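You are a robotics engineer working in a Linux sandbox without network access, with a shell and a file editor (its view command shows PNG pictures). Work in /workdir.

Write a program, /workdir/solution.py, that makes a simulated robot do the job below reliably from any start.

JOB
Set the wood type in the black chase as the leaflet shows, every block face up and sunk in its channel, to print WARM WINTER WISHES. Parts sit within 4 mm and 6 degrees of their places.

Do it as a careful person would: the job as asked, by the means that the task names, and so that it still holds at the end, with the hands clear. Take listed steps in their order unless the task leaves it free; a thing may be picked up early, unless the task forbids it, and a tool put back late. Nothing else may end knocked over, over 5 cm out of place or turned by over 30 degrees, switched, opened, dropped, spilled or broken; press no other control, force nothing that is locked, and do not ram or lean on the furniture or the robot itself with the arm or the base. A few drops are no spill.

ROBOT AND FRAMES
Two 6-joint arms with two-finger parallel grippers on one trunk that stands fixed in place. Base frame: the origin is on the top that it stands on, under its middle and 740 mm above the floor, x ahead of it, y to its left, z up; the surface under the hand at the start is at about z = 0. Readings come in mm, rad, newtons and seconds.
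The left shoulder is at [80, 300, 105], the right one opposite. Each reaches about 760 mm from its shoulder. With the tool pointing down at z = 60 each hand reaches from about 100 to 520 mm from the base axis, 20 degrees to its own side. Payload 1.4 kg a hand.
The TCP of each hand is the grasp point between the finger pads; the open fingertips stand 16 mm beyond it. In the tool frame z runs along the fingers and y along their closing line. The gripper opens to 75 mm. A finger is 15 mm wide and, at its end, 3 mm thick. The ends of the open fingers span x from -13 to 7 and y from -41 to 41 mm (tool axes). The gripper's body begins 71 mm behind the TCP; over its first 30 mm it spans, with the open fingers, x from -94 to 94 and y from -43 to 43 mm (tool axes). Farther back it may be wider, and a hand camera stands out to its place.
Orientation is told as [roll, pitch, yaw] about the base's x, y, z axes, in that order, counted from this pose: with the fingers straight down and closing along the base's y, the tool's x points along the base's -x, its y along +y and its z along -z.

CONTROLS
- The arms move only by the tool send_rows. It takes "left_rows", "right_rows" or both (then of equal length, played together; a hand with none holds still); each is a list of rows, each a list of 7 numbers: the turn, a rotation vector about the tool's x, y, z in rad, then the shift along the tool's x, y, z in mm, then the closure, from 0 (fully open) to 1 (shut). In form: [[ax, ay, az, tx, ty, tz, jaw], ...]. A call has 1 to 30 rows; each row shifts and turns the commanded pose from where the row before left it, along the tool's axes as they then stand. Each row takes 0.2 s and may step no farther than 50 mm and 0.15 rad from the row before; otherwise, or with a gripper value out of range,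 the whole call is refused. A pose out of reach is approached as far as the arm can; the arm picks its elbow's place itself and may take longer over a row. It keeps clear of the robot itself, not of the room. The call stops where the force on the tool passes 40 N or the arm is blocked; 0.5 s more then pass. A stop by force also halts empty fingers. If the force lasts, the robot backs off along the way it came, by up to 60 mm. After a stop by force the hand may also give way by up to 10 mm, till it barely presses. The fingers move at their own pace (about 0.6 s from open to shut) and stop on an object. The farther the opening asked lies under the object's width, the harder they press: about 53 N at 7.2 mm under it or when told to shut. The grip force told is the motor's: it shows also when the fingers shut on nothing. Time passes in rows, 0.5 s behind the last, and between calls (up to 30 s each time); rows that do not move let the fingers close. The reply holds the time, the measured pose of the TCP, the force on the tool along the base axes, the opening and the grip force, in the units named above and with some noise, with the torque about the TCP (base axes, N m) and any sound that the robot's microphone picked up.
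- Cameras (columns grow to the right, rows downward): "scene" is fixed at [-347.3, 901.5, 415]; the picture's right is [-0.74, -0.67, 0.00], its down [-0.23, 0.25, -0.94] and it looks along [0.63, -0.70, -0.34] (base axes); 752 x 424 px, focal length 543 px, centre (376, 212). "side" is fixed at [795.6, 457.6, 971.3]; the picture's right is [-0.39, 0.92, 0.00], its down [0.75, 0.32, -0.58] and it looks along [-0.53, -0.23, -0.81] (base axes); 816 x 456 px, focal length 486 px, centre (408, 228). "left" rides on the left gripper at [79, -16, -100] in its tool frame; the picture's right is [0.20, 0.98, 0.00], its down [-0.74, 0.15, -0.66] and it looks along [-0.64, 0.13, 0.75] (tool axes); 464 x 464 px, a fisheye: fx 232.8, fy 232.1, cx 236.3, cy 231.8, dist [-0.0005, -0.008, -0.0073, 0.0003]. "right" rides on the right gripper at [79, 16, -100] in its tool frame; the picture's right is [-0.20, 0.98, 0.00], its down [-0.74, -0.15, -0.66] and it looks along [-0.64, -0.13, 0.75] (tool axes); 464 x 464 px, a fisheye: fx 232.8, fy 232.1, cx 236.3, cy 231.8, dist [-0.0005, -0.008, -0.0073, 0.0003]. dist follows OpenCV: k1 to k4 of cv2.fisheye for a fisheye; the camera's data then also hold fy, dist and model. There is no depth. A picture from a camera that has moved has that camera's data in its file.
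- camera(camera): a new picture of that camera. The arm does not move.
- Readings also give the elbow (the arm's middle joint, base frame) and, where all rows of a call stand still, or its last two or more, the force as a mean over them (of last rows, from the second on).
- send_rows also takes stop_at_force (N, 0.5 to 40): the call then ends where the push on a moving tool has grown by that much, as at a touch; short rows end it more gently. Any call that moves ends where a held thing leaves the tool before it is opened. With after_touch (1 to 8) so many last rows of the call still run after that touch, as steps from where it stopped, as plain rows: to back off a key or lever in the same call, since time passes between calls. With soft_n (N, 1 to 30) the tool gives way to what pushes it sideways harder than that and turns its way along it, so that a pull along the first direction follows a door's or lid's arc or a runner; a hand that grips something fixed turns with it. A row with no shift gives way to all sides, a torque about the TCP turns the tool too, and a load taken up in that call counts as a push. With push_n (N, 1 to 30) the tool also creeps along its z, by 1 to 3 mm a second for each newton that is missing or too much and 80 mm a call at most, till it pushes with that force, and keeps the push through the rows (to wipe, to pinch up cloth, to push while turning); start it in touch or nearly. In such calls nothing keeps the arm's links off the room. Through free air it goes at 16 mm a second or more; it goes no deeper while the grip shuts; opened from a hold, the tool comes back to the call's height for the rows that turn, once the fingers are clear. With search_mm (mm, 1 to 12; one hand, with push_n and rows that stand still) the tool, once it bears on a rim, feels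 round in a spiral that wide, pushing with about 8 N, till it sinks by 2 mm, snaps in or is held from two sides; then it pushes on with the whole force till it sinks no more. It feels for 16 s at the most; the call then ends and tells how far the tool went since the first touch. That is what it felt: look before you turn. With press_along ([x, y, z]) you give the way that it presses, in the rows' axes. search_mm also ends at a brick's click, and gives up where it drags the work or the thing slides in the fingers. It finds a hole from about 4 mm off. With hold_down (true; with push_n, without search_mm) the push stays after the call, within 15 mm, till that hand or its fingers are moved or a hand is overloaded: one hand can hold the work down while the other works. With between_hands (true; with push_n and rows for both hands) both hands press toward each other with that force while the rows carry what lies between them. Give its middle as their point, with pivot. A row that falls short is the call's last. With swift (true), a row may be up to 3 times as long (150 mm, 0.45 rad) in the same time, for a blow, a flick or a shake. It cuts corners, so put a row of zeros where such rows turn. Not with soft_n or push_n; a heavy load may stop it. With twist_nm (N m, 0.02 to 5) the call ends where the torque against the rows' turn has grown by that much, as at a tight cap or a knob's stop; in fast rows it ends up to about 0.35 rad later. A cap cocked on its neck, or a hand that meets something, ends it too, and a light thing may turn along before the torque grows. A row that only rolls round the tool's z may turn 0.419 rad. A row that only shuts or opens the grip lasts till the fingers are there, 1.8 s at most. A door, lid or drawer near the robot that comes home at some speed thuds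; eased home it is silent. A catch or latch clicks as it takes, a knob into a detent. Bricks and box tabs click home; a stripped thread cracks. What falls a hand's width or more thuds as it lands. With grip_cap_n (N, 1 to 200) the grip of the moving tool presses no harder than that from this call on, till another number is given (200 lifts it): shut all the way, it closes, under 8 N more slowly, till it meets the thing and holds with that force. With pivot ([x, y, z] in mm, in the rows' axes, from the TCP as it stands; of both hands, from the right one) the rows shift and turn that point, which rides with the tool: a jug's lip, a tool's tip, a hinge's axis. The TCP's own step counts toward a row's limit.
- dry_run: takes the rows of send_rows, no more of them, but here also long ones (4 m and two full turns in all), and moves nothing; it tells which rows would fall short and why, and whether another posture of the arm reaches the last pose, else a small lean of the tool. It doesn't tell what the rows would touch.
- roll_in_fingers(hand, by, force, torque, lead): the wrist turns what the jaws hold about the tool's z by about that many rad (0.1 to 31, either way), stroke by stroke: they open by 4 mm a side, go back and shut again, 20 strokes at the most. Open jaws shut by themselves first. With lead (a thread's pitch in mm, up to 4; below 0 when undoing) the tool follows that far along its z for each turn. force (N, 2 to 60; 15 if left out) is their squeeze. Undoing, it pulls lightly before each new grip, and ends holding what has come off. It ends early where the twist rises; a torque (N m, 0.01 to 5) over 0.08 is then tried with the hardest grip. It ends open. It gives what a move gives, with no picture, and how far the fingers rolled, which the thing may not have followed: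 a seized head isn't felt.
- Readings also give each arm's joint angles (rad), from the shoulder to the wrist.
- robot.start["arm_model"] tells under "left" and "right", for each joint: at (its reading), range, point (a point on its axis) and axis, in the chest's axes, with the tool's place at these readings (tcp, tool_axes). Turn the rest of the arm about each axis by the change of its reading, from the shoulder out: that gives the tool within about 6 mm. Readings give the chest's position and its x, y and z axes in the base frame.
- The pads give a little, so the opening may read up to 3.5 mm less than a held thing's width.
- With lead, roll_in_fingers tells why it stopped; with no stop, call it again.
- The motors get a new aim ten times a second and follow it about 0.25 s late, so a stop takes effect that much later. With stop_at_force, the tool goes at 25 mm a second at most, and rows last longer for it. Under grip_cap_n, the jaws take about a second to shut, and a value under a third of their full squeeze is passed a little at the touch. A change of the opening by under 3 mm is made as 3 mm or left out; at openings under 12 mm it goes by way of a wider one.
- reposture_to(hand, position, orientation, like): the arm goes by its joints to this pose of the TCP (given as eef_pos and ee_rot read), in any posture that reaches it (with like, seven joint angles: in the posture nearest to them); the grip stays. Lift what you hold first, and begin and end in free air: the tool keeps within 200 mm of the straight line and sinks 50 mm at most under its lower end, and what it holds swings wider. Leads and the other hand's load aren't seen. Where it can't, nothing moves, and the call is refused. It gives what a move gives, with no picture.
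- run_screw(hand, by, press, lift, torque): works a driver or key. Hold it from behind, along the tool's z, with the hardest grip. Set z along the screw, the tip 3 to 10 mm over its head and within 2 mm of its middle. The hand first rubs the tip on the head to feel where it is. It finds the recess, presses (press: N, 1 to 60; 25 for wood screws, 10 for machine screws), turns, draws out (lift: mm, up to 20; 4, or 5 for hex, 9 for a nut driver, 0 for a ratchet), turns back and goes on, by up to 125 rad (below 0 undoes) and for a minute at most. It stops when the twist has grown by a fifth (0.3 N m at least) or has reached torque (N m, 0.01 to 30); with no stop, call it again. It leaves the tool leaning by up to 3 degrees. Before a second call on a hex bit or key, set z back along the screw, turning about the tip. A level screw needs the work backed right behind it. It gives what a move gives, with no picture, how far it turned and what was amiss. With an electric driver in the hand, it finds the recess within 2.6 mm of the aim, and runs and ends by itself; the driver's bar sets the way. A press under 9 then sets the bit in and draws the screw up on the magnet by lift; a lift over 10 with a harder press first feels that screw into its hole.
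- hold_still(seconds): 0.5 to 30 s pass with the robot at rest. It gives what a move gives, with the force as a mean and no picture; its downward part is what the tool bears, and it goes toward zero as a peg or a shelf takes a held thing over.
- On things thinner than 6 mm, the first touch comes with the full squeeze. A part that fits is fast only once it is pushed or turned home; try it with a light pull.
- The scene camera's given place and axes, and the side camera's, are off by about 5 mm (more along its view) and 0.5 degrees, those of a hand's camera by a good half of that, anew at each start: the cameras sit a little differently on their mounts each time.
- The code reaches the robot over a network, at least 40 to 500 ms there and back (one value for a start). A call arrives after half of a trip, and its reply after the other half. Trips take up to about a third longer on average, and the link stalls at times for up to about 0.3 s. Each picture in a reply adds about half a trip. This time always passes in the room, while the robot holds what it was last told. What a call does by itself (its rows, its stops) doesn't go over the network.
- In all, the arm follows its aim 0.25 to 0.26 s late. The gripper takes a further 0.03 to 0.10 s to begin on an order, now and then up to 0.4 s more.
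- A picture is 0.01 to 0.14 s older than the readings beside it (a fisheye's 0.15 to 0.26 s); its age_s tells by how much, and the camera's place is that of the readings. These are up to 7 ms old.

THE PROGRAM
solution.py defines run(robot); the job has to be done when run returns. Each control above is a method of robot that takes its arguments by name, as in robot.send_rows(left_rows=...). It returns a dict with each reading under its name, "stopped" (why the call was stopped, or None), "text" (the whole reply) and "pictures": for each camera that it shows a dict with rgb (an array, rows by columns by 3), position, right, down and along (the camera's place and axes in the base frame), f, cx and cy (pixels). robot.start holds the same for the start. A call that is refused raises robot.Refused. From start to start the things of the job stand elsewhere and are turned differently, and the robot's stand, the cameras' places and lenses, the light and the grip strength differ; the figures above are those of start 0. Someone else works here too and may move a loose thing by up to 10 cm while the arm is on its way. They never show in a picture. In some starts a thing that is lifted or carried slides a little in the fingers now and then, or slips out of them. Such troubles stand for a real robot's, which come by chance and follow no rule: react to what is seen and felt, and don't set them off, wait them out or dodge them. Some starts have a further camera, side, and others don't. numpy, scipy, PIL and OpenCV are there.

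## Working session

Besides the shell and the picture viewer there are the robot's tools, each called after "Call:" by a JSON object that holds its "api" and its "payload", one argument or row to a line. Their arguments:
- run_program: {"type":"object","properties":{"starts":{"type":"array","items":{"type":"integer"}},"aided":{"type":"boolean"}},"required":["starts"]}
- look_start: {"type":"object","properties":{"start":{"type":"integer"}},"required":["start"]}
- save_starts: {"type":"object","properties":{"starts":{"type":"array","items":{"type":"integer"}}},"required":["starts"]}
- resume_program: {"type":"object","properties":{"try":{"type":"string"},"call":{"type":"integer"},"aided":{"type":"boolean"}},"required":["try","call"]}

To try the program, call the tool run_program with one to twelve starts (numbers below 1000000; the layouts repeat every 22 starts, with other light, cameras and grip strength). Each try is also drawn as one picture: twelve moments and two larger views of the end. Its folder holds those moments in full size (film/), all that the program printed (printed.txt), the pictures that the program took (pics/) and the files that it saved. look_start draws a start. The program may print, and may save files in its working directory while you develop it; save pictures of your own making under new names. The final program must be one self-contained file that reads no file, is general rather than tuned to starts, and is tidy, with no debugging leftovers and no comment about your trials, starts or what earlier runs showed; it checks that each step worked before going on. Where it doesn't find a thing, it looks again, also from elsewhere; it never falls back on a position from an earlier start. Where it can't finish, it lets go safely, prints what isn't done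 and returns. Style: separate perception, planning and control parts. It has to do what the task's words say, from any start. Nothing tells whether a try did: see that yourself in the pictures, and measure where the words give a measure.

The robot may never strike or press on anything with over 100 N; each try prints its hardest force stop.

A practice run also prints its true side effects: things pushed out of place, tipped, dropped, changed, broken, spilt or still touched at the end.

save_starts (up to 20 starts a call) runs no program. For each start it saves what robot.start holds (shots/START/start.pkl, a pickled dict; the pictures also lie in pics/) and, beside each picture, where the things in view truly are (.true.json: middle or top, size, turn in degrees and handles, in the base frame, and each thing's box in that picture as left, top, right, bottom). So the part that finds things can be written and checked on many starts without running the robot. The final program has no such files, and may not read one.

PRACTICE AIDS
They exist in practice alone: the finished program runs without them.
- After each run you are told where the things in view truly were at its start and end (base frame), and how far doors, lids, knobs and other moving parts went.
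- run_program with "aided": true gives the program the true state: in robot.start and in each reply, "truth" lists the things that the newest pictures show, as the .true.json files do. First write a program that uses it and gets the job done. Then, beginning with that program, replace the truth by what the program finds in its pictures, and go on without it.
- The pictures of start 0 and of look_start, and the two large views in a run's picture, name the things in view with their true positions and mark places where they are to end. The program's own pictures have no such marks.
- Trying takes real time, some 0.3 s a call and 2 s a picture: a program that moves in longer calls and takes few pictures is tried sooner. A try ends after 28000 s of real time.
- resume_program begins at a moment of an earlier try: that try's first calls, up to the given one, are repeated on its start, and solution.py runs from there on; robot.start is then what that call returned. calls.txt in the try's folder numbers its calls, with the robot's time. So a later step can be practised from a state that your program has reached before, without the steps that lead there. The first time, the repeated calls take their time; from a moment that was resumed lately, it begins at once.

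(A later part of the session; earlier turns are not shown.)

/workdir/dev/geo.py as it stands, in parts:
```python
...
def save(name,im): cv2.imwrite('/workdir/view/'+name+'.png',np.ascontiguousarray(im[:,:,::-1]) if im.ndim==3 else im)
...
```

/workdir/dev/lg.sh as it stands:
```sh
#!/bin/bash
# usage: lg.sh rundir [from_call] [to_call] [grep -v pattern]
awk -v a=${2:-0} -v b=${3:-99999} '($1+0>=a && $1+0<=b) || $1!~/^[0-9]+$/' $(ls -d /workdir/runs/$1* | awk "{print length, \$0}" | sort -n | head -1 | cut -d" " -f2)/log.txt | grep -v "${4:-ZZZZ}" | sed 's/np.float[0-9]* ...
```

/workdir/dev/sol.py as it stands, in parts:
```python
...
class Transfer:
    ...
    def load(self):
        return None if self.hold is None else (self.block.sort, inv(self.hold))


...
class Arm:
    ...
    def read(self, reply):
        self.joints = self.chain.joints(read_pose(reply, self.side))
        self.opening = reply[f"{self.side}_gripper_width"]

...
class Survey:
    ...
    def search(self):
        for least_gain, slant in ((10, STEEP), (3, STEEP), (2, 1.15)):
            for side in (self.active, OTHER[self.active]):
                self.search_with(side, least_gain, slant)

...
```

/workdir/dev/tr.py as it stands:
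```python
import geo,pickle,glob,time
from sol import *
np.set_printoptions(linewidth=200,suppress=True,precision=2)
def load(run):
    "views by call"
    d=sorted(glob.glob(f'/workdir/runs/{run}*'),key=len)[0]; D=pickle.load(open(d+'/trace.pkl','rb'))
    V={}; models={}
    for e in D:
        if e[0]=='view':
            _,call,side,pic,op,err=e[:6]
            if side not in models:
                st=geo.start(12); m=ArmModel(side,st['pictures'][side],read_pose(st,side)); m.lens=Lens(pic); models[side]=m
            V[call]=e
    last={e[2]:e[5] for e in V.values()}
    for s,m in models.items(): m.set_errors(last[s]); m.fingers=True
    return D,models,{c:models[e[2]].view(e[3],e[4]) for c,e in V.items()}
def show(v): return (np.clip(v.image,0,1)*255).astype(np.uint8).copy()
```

```bash
cd /workdir/dev; grep -n "SETBACK" ../runs/026_start69/log.txt | head -3; W=200 ./lg.sh 026_start69 670 780 "study\|TEXT\|open\|calib\|^.\{0,12\}block \|chase" | awk '{k=$3" "$4" "$5; if(k!=p || $3=="mv")print; p=k}' | head -90
```

```text
751: 670  975.6 SETBACK <run_path>.Setback: the block does not sit in its place
843: 730 1181.4 SETBACK <run_path>.Setback: the block is not in the fingers
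 670 975.6 sight I None
 670 975.6 SETBACK <run_path>.Setback: the block does not sit in its place
 671 977.6 mv r 2 [ 309. -326. 103.] err [-0.6 0.7 0.9] [ 4 -2 -2 5 -2 1] F [3.9, -0.3, -0.2] w 74.8 T
 672 978.4 anchor right [-1. 5. 9. -6. 4. 4.]
 672 978.4 PLAN I of WISHES ('right', 'set', (0.3), '(271.6 -209.4 19.8 | -4.2 23.5 -98.2)', '->', '(270.8 -212.9 15.2 | 0.0 0.0 90.6)', 'grip', '(1.0 0.0 15.0 | 180.0 0.0 180.0)')
 674 984.1 mv r 23 [ 270. -217. 56.] err [-1.4 -0.6 -0.9] [-3 3 2 4 -1 -4] F [-1.2, 0.2, 2.0] w 74.8 
 675 984.1 sight I None
 675 984.1 LOSE I (271.6 -209.4 19.8 | -4.2 23.5 -98.2)
 675 984.1 SEARCH AGAIN
 675 984.1 HUNT [ 272. -209. 22.] missing I
 677 988.6 mv r 10 [ 325. -257. 105.] err [-0.5 0.2 2.3] [ 3 -6 -5 8 -4 4] F [-1.2, -0.9, -1.8] w 74.8 
 680 994.7 mv r 24 [ 212. -174. 95.] err [-0.2 0.4 1.6] [ 4 -2 -5 5 -2 0] F [1.7, 0.7, 0.5] w 74.8 
 683 998.0 mv r 8 [ 365. -213. 101.] err [-1.7 -0.7 0. ] [-2 -7 6 2 4 -4] F [-3.3, -0.4, -1.2] w 74.8 
 686 1002.8 mv r 18 [ 274. -180. 96.] err [-1.5 -0.4 1.2] [ 8 -7 0 6 -9 -3] F [3.1, -0.8, 1.1] w 74.8 
 687 1002.8 stray I 0.83 (270.6 -189.6 10.0 | -8.8 83.1 81.0)
 687 1002.8 FALLEN ('I', '(270.6 -189.6 10.0 | -8.8 83.1 81.0)') cpu 3.6
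 687 1002.8 PLAN I of WISHES None
 687 1002.8 LOOK ANEW
 687 1002.8 LOSE I (270.6 -189.6 10.0 | -8.8 83.1 81.0)
 687 1002.8 SEARCH AGAIN
 687 1002.8 HUNT [ 272. -189. 22.] missing I
 689 1034.9 mv r 5 [ 321. -161. 96.] err [-0.8 -0.6 1.3] [ 1 -4 -2 7 -3 1] F [-3.4, -1.2, -2.1] w 74.8 
 692 1039.8 mv r 18 [ 366. -212. 99.] err [-1. -0. -1.5] [ 1 0 5 -2 -1 3] F [-1.7, 0.1, 0.0] w 74.8 
 695 1043.5 mv r 12 [323. -82. 109.] err [-1.3 1.3 0.7] [ 4 -6 5 -5 4 2] F [-2.6, -2.4, -1.6] w 74.8 
 698 1049.6 mv r 23 [ 294. -251. 92.] err [-0.8 0.1 0.8] [ 7 -6 2 2 -10 1] F [3.6, 1.0, 1.7] w 74.8 
 699 1049.6 stray I 0.8 (270.9 -189.5 10.0 | 1.2 83.3 92.1)
 699 1049.6 FALLEN ('I', '(270.9 -189.5 10.0 | 1.2 83.3 92.1)') cpu 3.0
 699 1049.6 PLAN I of WISHES None
 699 1049.6 LOOK ANEW
 699 1049.6 LOSE I (270.9 -189.5 10.0 | 1.2 83.3 92.1)
 699 1049.6 SEARCH AGAIN
 699 1049.6 HUNT [ 272. -189. 22.] missing I
 701 1082.1 mv r 7 [ 296. -133. 91.] err [-0.7 1.6 0.3] [ 3 0 -1 0 3 7] F [-2.5, -0.9, -3.0] w 74.8 
 704 1088.0 mv r 23 [ 399. -256. 111.] err [-0.8 -1.2 -0.7] [-2 1 1 1 -4 -6] F [-4.7, 0.8, -1.7] w 74.8 
 707 1091.5 mv r 11 [ 331. -138. 112.] err [-0.5 -0.2 0.8] [ 0 3 -7 9 0 -4] F [0.4, -1.4, 0.0] w 74.8 
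 710 1096.0 mv r 15 [ 354. -323. 110.] err [-1. 0.9 -0.6] [ 3 -2 5 -2 -1 3] F [1.9, 1.7, 0.4] w 74.8 
 711 1096.0 stray I 0.75 (271.1 -191.1 11.3 | 44.0 89.0 133.1)
 711 1096.0 FALLEN ('I', '(271.1 -191.1 11.3 | 44.0 89.0 133.1)') cpu 3.0
 711 1096.0 PLAN I of WISHES None
 711 1096.0 LOOK ANEW
 711 1096.0 LOSE I (271.1 -191.1 11.3 | 44.0 89.0 133.1)
 711 1096.0 SEARCH AGAIN
 711 1096.0 HUNT [ 272. -189. 22.] missing I
 713 1128.9 mv r 9 [ 296. -134. 92.] err [-1.2 0.8 0.7] [ 2 -1 -2 5 3 3] F [3.7, 1.2, 0.9] w 74.8 
 716 1134.8 mv r 23 [ 400. -254. 111.] err [ 0.2 0.5 -0.5] [ 4 -1 2 -4 -6 1] F [-2.0, 0.4, -0.9] w 74.8 
 719 1138.4 mv r 11 [ 330. -137. 112.] err [-0.9 0.8 0.9] [ 4 5 -9 11 -1 2] F [-2.0, -1.3, -1.0] w 74.8 
 722 1143.3 mv r 15 [ 354. -322. 111.] err [-1.2 1.4 0.2] [ 4 -7 8 -3 2 2] F [3.5, 0.7, 0.8] w 74.8 
 723 1143.3 stray I 0.76 (271.0 -191.1 11.6 | -30.5 -87.3 -60.1)
 723 1143.3 FALLEN ('I', '(271.0 -191.1 11.6 | -30.5 -87.3 -60.1)') cpu 3.3
 723 1143.3 PLAN I of WISHES ('right', 'regrip', (3.9), '(271.0 -191.1 11.6 | -30.5 -87.3 -60.1)', '->', '(289.3 -369.6 13.8 | 0.0 -25.8 -135.0)', 'grip', '(15.5 1.0 0.0 | 90.0 0.0 -90.0)')
 725 1176.2 mv r 9 [ 272. -191. 61.] err [-0.4 1.2 0.2] [ 5 1 -2 1 2 -4] F [3.6, 0.8, 0.0] w 74.8 
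 728 1178.8 mv r 3 [ 273. -192. 49.] err [-0.1 -0. 0.4] [ 2 -4 2 -1 -2 -2] F [0.4, 0.8, 1.6] w 40.8 
 729 1180.2 mv r 3 [ 272. -192. 35.] err [-0.5 -0.2 0.9] [ 0 -4 1 3 -1 5] F [0.8, 0.2, 2.2] w 40.8 T
 730 1181.4 SETBACK <run_path>.Setback: the block is not in the fingers
 731 1183.8 mv r 8 [ 271. -192. 98.] err [-0.4 -0. 0.6] [ 0 -1 -1 3 0 0] F [-1.2, 0.0, -2.5] w 0.0 T
 732 1184.5 anchor right [ 2. 13. 11. -9. -3. -2.]
 732 1184.5 LOSE I (271.0 -191.1 11.6 | -30.5 -87.3 -60.1)
 733 1185.9 SEARCH AGAIN
 733 1185.9 HUNT [ 272. -189. 22.] missing I
 735 1189.2 mv r 9 [ 298. -137. 92.] err [ 0.5 -2. 1.1] [-5 -4 0 4 -2 -6] F [4.3, 1.5, 1.0] w 75.1 
 738 1195.1 mv r 23 [ 400. -255. 112.] err [ 0. -0.4 1. ] [-1 -2 -1 1 0 0] F [-3.9, -0.3, -2.3] w 75.1 
 741 1198.8 mv r 12 [ 330. -138. 112.] err [-0.8 0.4 0.9] [ 1 3 -6 8 4 -5] F [0.5, -1.2, 0.7] w 75.1 
 744 1203.2 mv r 15 [ 356. -325. 111.] err [ 0.2 -1.7 -0.5] [-2 1 1 -2 -6 -1] F [5.2, 1.1, 0.5] w 75.1 
 745 1203.2 stray I 0.76 (270.9 -200.9 11.0 | -0.4 88.0 89.7)
 745 1203.2 FALLEN ('I', '(270.9 -200.9 11.0 | -0.4 88.0 89.7)') cpu 3.4
 745 1203.2 PLAN I of WISHES None
 745 1203.2 LOOK ANEW
 745 1203.2 LOSE I (270.9 -200.9 11.0 | -0.4 88.0 89.7)
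 745 1203.2 SEARCH AGAIN
 745 1203.2 HUNT [ 272. -209. 22.] missing I
 747 1236.0 mv r 8 [ 314. -154. 111.] err [-0.9 -1.3 0.4] [-1 -2 2 5 1 -7] F [2.5, 0.7, 0.2] w 75.1 
 750 1239.1 mv r 9 [ 254. -163. 93.] err [-1.8 0.6 2.1] [ 5 -10 0 6 2 1] F [2.5, 0.6, 1.8] w 75.1 
 753 1242.3 mv r 10 [ 324. -161. 95.] err [ 1.5 -0.7 0.9] [-2 2 -5 1 -3 -5] F [-2.7, -1.0, -1.6] w 75.1 
 756 1245.5 mv r 10 [ 310. -324. 144.] err [ 1.9 -0.6 4.4] [-3 -7 -9 -1 2 -4] F [1.1, 0.5, -0.5] w 75.1 
 757 1245.5 stray I 0.79 (269.2 -201.2 11.3 | 179.0 87.4 89.8)
 757 1245.5 FALLEN ('I', '(269.2 -201.2 11.3 | 179.0 87.4 89.8)') cpu 2.9
 757 1245.5 PLAN I of WISHES None
 757 1245.5 LOOK ANEW
 757 1245.5 LOSE I (269.2 -201.2 11.3 | 179.0 87.4 89.8)
 757 1245.5 SEARCH AGAIN
 757 1245.5 HUNT [ 272. -209. 22.] missing I
 759 1278.2 mv r 8 [ 276. -181. 94.] err [-0.4 -2. 0.7] [-2 3 -6 11 -6 7] F [0.3, -1.0, 2.3] w 75.1 
 762 1282.4 mv r 15 [325. -82. 109.] err [0.2 1.2 1.2] [ 0 2 -8 5 4 -6] F [-2.0, -2.8, -2.7] w 75.1 
 765 1288.8 mv r 25 [ 290. -113. 95.] err [ 1.4 -1.9 1.1] [-5 -1 -4 5 -5 -4] F [2.5, 2.3, 1.3] w 75.1 
 768 1292.6 mv r 13 [ 323. -258. 103.] err [-2.8 -0. 0.4] [-2 -9 4 8 3 0] F [1.6, 0.8, 0.1] w 75.1 
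 769 1292.6 stray I 0.84 (270.7 -200.2 9.9 | -1.9 84.5 86.7)
 769 1292.6 FALLEN ('I', '(270.7 -200.2 9.9 | -1.9 84.5 86.7)') cpu 3.0
 771 1326.5 mv r 17 [ 197. -355. 86.] err [-1.1 -1.9 0.4] [-6 -1 0 3 -6 -6] F [2.4, -0.1, 0.5] w 75.1 
 771 1326.5 END cpu 393 pics 117
```

View /workdir/runs/026_start69/film.png

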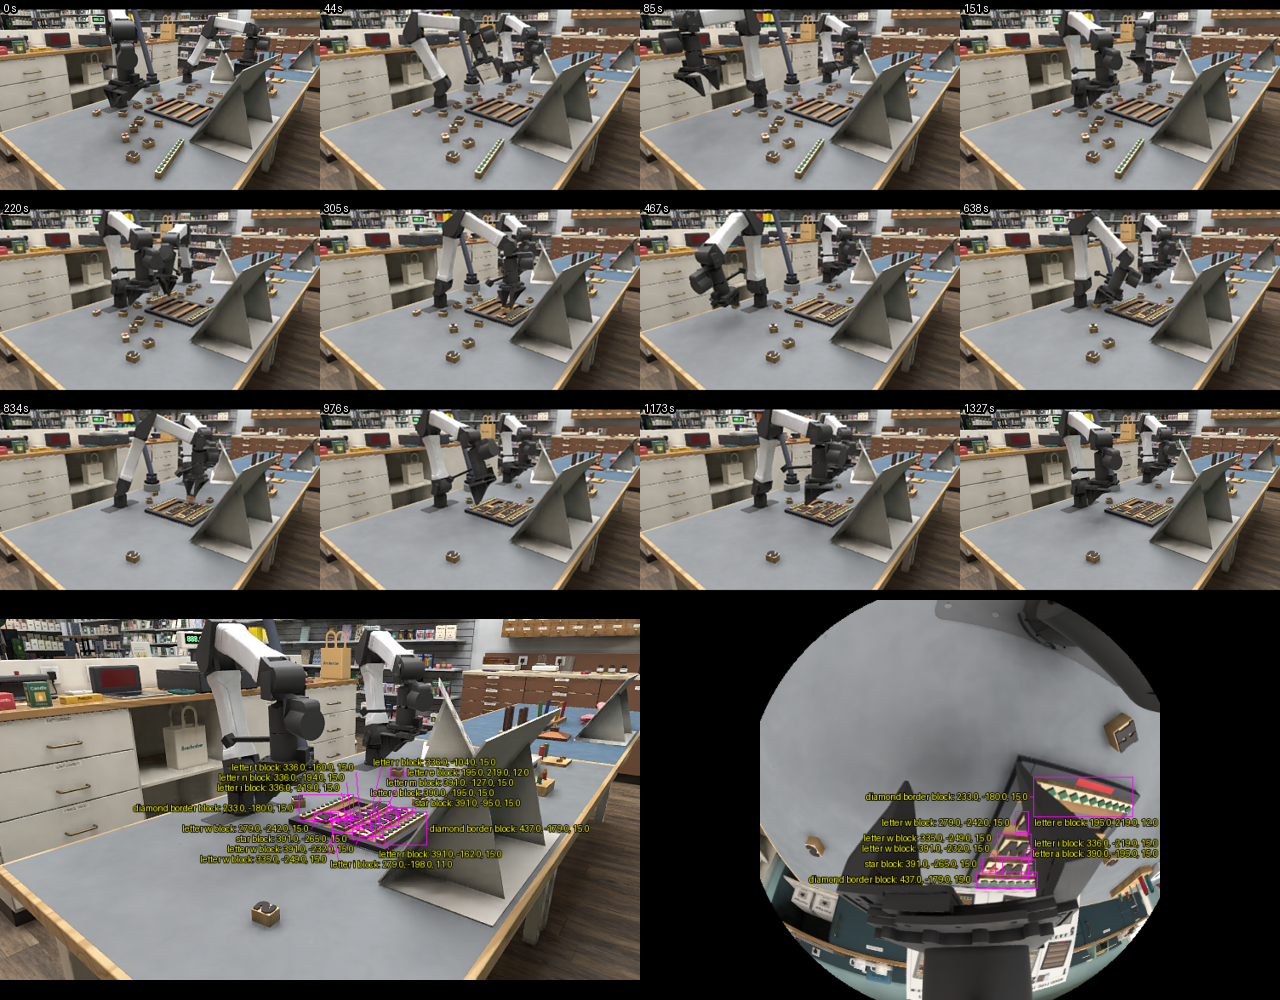

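```bash
cd /workdir/dev; W=200 ./lg.sh 026_start69 625 670 "study\|TEXT\|calib\|^.\{0,12\}block " | head -70; cat > t1.py <<'EOF'
import tr,sys,geo
from sol import *
run=sys.argv[1]; D,M,V=tr.load(run); a,b=int(sys.argv[2]),int(sys.argv[3]); name=sys.argv[4]
ims=[]
for e in D:
    if e[0]=='view' and a<=e[1]<=b:
        print(e[1],[(t['centre'],t['yaw'],t['tilt']) for t in (e[6] or []) if name in t['name']])
        ims.append(tr.show(V[e[1]]))
while len(ims)%3: ims.append(ims[0]*0)
geo.save('a',np.vstack([np.hstack(ims[i:i+3]) for i in range(0,len(ims),3)]))
EOF
python3 t1.py 026_start69 635 676 "letter i"
```

```text
 626 913.5 mv r 4 [273. 9. 29.] err [0.4 0.8 1. ] [ 1 3 -8 6 -1 0] F [-0.1, -1.4, 2.2] w 51.7 
 627 915.2 open 0 32.6
 629 917.1 mv r 6 [274. 10. 65.] err [ 0.8 0.4 -2.3] [-1 9 -4 0 1 -1] F [-0.2, -0.1, -3.0] w 32.6 
 631 922.2 mv r 20 [ 272. -243. 68.] err [ 1.8 -0.1 1. ] [ 0 6 -8 2 -6 4] F [2.2, 1.9, 1.2] w 32.6 
 632 922.2 sight W ((0.16), (0.98), '(0.4 0.3 -0.8 | 0.0 0.3 0.4)')
 632 922.2 sight W ((0.159), (0.98), '(0.2 0.3 -1.0 | 0.3 0.8 0.4)')
 632 922.2 sight W ((0.159), (0.98), '(-0.1 -0.0 -0.1 | -0.0 0.8 0.1)')
 632 922.2 sight W ((0.163), (0.98), '(0.2 0.0 0.5 | -0.2 -0.3 0.1)')
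 632 922.2 held W True (0.6 0.3 -0.6 | 0.0 0.3 0.4) nominal (0.4 0.3 -1.4 | 0.0 0.3 0.4)
 632 922.2 chase ((0.03), (0.29), '(0.3 0.0 -0.2 | 0.1 0.3 0.0)')
 634 924.9 mv r 3 [ 272. -233. 60.] err [ 1.4 0.3 -0.7] [-3 5 -3 -4 2 3] F [-0.4, 0.5, 0.3] w 32.6 
 635 926.3 mv r 3 [ 272. -232. 48.] err [1.1 0.9 0.2] [ 3 2 -4 -1 -2 1] F [-0.2, -0.2, 1.4] w 32.6 T
 636 929.6 mv r 13 [ 271. -232. 34.] err [-0.3 1.6 -0.3] [ 0 7 -6 4 10 0] F [3.6, 0.2, 1.3] w 32.6 T
 637 931.4 mv r 5 [ 271. -241. 35.] err [0.2 1.9 0. ] [ 4 2 -3 -1 5 4] F [-2.9, -3.3, -0.5] w 32.6 T
 638 932.6 open 46.0 45.9
 639 934.2 mv r 5 [ 273. -240. 57.] err [1.6 0.8 0.5] [ 1 3 -5 -1 0 0] F [0.5, 0.5, -1.6] w 45.9 T
 640 935.3 open 75.0 74.8
 641 935.3 chase ((0.05), (0.31), '(-0.9 0.6 -0.2 | -0.0 0.1 0.1)')
 641 935.3 sight W ((0.151), (0.97), '(1.3 0.3 1.8 | -0.1 0.2 -0.3)')
 641 935.3 sight W ((0.142), (0.97), '(0.6 0.2 1.1 | -0.5 1.9 -0.2)')
 641 935.3 sight W ((0.142), (0.97), '(0.2 -0.2 -0.6 | -0.8 -1.0 -0.2)')
 641 935.3 sight W ((0.141), (0.97), '(1.0 -0.2 0.4 | -0.7 -3.2 -0.0)')
 641 935.3 SET W of WISHES (0.0 0.0 0.0 | 0.0 0.0 0.0)
 641 935.3 PLAN I of WISHES ('right', 'set', (3.4), '(72.2 -70.7 11.5 | 0.0 0.0 -8.8)', '->', '(269.9 -212.5 15.2 | 0.0 0.0 -89.4)', 'grip', '(2.6 0.0 15.0 | 180.0 -8.6 180.0)')
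 641 935.3 open 75.0 74.8
 643 941.0 mv r 17 [ 76. -70. 56.] err [0.7 1.5 0.1] [-5 5 -3 -3 7 -3] F [1.4, -0.9, 1.2] w 74.8 
 644 941.0 sight I ((0.122), (1.0), '(0.6 -2.8 0.4 | -0.8 -1.2 -0.2)')
 644 941.0 sight I ((0.123), (1.0), '(-0.0 -0.1 0.2 | -0.6 -0.9 -0.2)')
 645 942.9 open 52.0 51.7
 647 944.3 mv r 3 [ 79. -73. 47.] err [1.7 1.5 1.9] [-5 -2 -6 2 1 -1] F [-0.4, 2.9, 1.2] w 51.7 
 649 945.9 mv r 4 [ 76. -74. 26.] err [ 1.1 0.2 -0.4] [-5 0 2 -4 2 0] F [1.3, -0.7, 1.6] w 51.7 
 650 947.6 open 0 32.6
 652 949.4 mv r 6 [ 75. -71. 66.] err [-0.2 2. 0.2] [ 5 6 -7 -1 -2 2] F [1.9, 0.8, -2.4] w 32.6 
 654 953.5 mv r 15 [ 271. -215. 67.] err [1.3 0.4 0.9] [ 6 -1 -4 0 -6 10] F [3.5, 0.8, 0.7] w 32.6 
 655 953.5 sight I ((0.193), (0.96), '(0.3 -0.3 -1.4 | -0.0 -0.2 0.3)')
 655 953.5 sight I ((0.191), (0.96), '(4.7 -0.4 -2.0 | -0.4 -18.3 0.7)')
 655 953.5 sight I ((0.191), (0.96), '(2.6 -0.0 0.3 | 0.0 -12.3 0.5)')
 655 953.5 sight I ((0.181), (0.96), '(3.2 -0.1 0.3 | -0.1 -20.3 -0.2)')
 655 953.5 held I True (0.0 -0.2 -0.7 | -0.0 -0.2 0.3) nominal (-0.5 -0.2 -0.2 | -0.0 -0.2 0.3)
 655 953.5 chase ((0.07), (0.51), '(-0.1 -0.4 0.1 | 0.0 -0.0 -0.1)')
 657 955.8 mv r 3 [ 269. -208. 58.] err [-0.8 0.3 -1.6] [-1 0 7 -7 3 -1] F [-3.3, -1.9, 0.8] w 32.6 
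 658 957.2 mv r 3 [ 270. -208. 46.] err [ 0.4 -0.3 -0.9] [-2 5 -1 -1 1 -1] F [0.5, -0.4, 0.8] w 32.6 T
 659 960.6 mv r 13 [ 269. -207. 34.] err [-0.6 1.2 0.4] [ 4 3 -4 7 3 7] F [3.0, 0.0, 1.4] w 32.6 T
 660 962.3 mv r 5 [ 270. -212. 36.] err [-0.3 5.5 2.5] [14 -7 -1 1 16 16] F [1.4, -0.9, 0.0] w 33.0 T
 661 963.3 open 46.0 45.9
 662 964.9 mv r 5 [ 269. -217. 55.] err [-0.9 0.3 -0.9] [ 7 -3 4 -2 -7 8] F [0.0, 1.4, -2.3] w 45.9 T
 663 966.0 open 75.0 74.8
 664 966.0 chase ((0.13), (0.53), '(-0.2 -0.1 0.0 | -0.1 0.1 0.1)')
 664 966.0 sight I None
 664 966.0 sight I None
 664 966.0 sight I ((0.242), (0.93), '(0.3 -0.4 -0.8 | -2.1 6.3 -1.8)')
 664 966.0 sight I ((0.241), (0.93), '(1.0 -0.8 -4.0 | -3.2 14.8 -5.2)')
 666 970.1 mv r 8 [ 326. -257. 103.] err [0.5 0.9 0.9] [ 3 -2 -1 0 -1 6] F [-0.1, 0.7, -1.6] w 74.8 
 667 970.1 chase ((0.04), (0.46), '(1.7 -0.8 -0.3 | 0.1 -0.2 -0.1)')
 667 970.1 sight I None
 667 970.1 sight I None
 667 970.1 sight I None
 667 970.1 sight I None
 669 975.6 mv r 18 [ 310. -327. 95.] err [ 1.2 -2.6 0.6] [-6 1 -1 -4 -7 -1] F [-0.5, 0.7, -0.2] w 74.8 
 670 975.6 chase ((0.02), (0.36), '(-0.5 0.9 0.5 | 0.0 0.1 -0.0)')
 670 975.6 sight I None
 670 975.6 sight I None
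 670 975.6 sight I None
 670 975.6 sight I None
 670 975.6 SETBACK <run_path>.Setback: the block does not sit in its place
641 [([336.0, -219.0, 15.0], -90.0, 0), ([85.0, -70.0, 12.0], 170.0, 0)]
644 [([336.0, -219.0, 15.0], -90.0, 0), ([85.0, -70.0, 12.0], 170.0, 0)]
655 [([336.0, -219.0, 15.0], -90.0, 0), ([281.0, -212.0, 52.0], 90.0, 0)]
664 [([336.0, -219.0, 15.0], -90.0, 0), ([280.0, -189.0, 11.0], -100.0, 90)]
667 [([336.0, -219.0, 15.0], -90.0, 0), ([280.0, -189.0, 11.0], -100.0, 90)]
670 [([336.0, -219.0, 15.0], -90.0, 0), ([280.0, -189.0, 11.0], -100.0, 90)]
675 [([336.0, -219.0, 15.0], -90.0, 0), ([280.0, -189.0, 11.0], -100.0, 90)]
```

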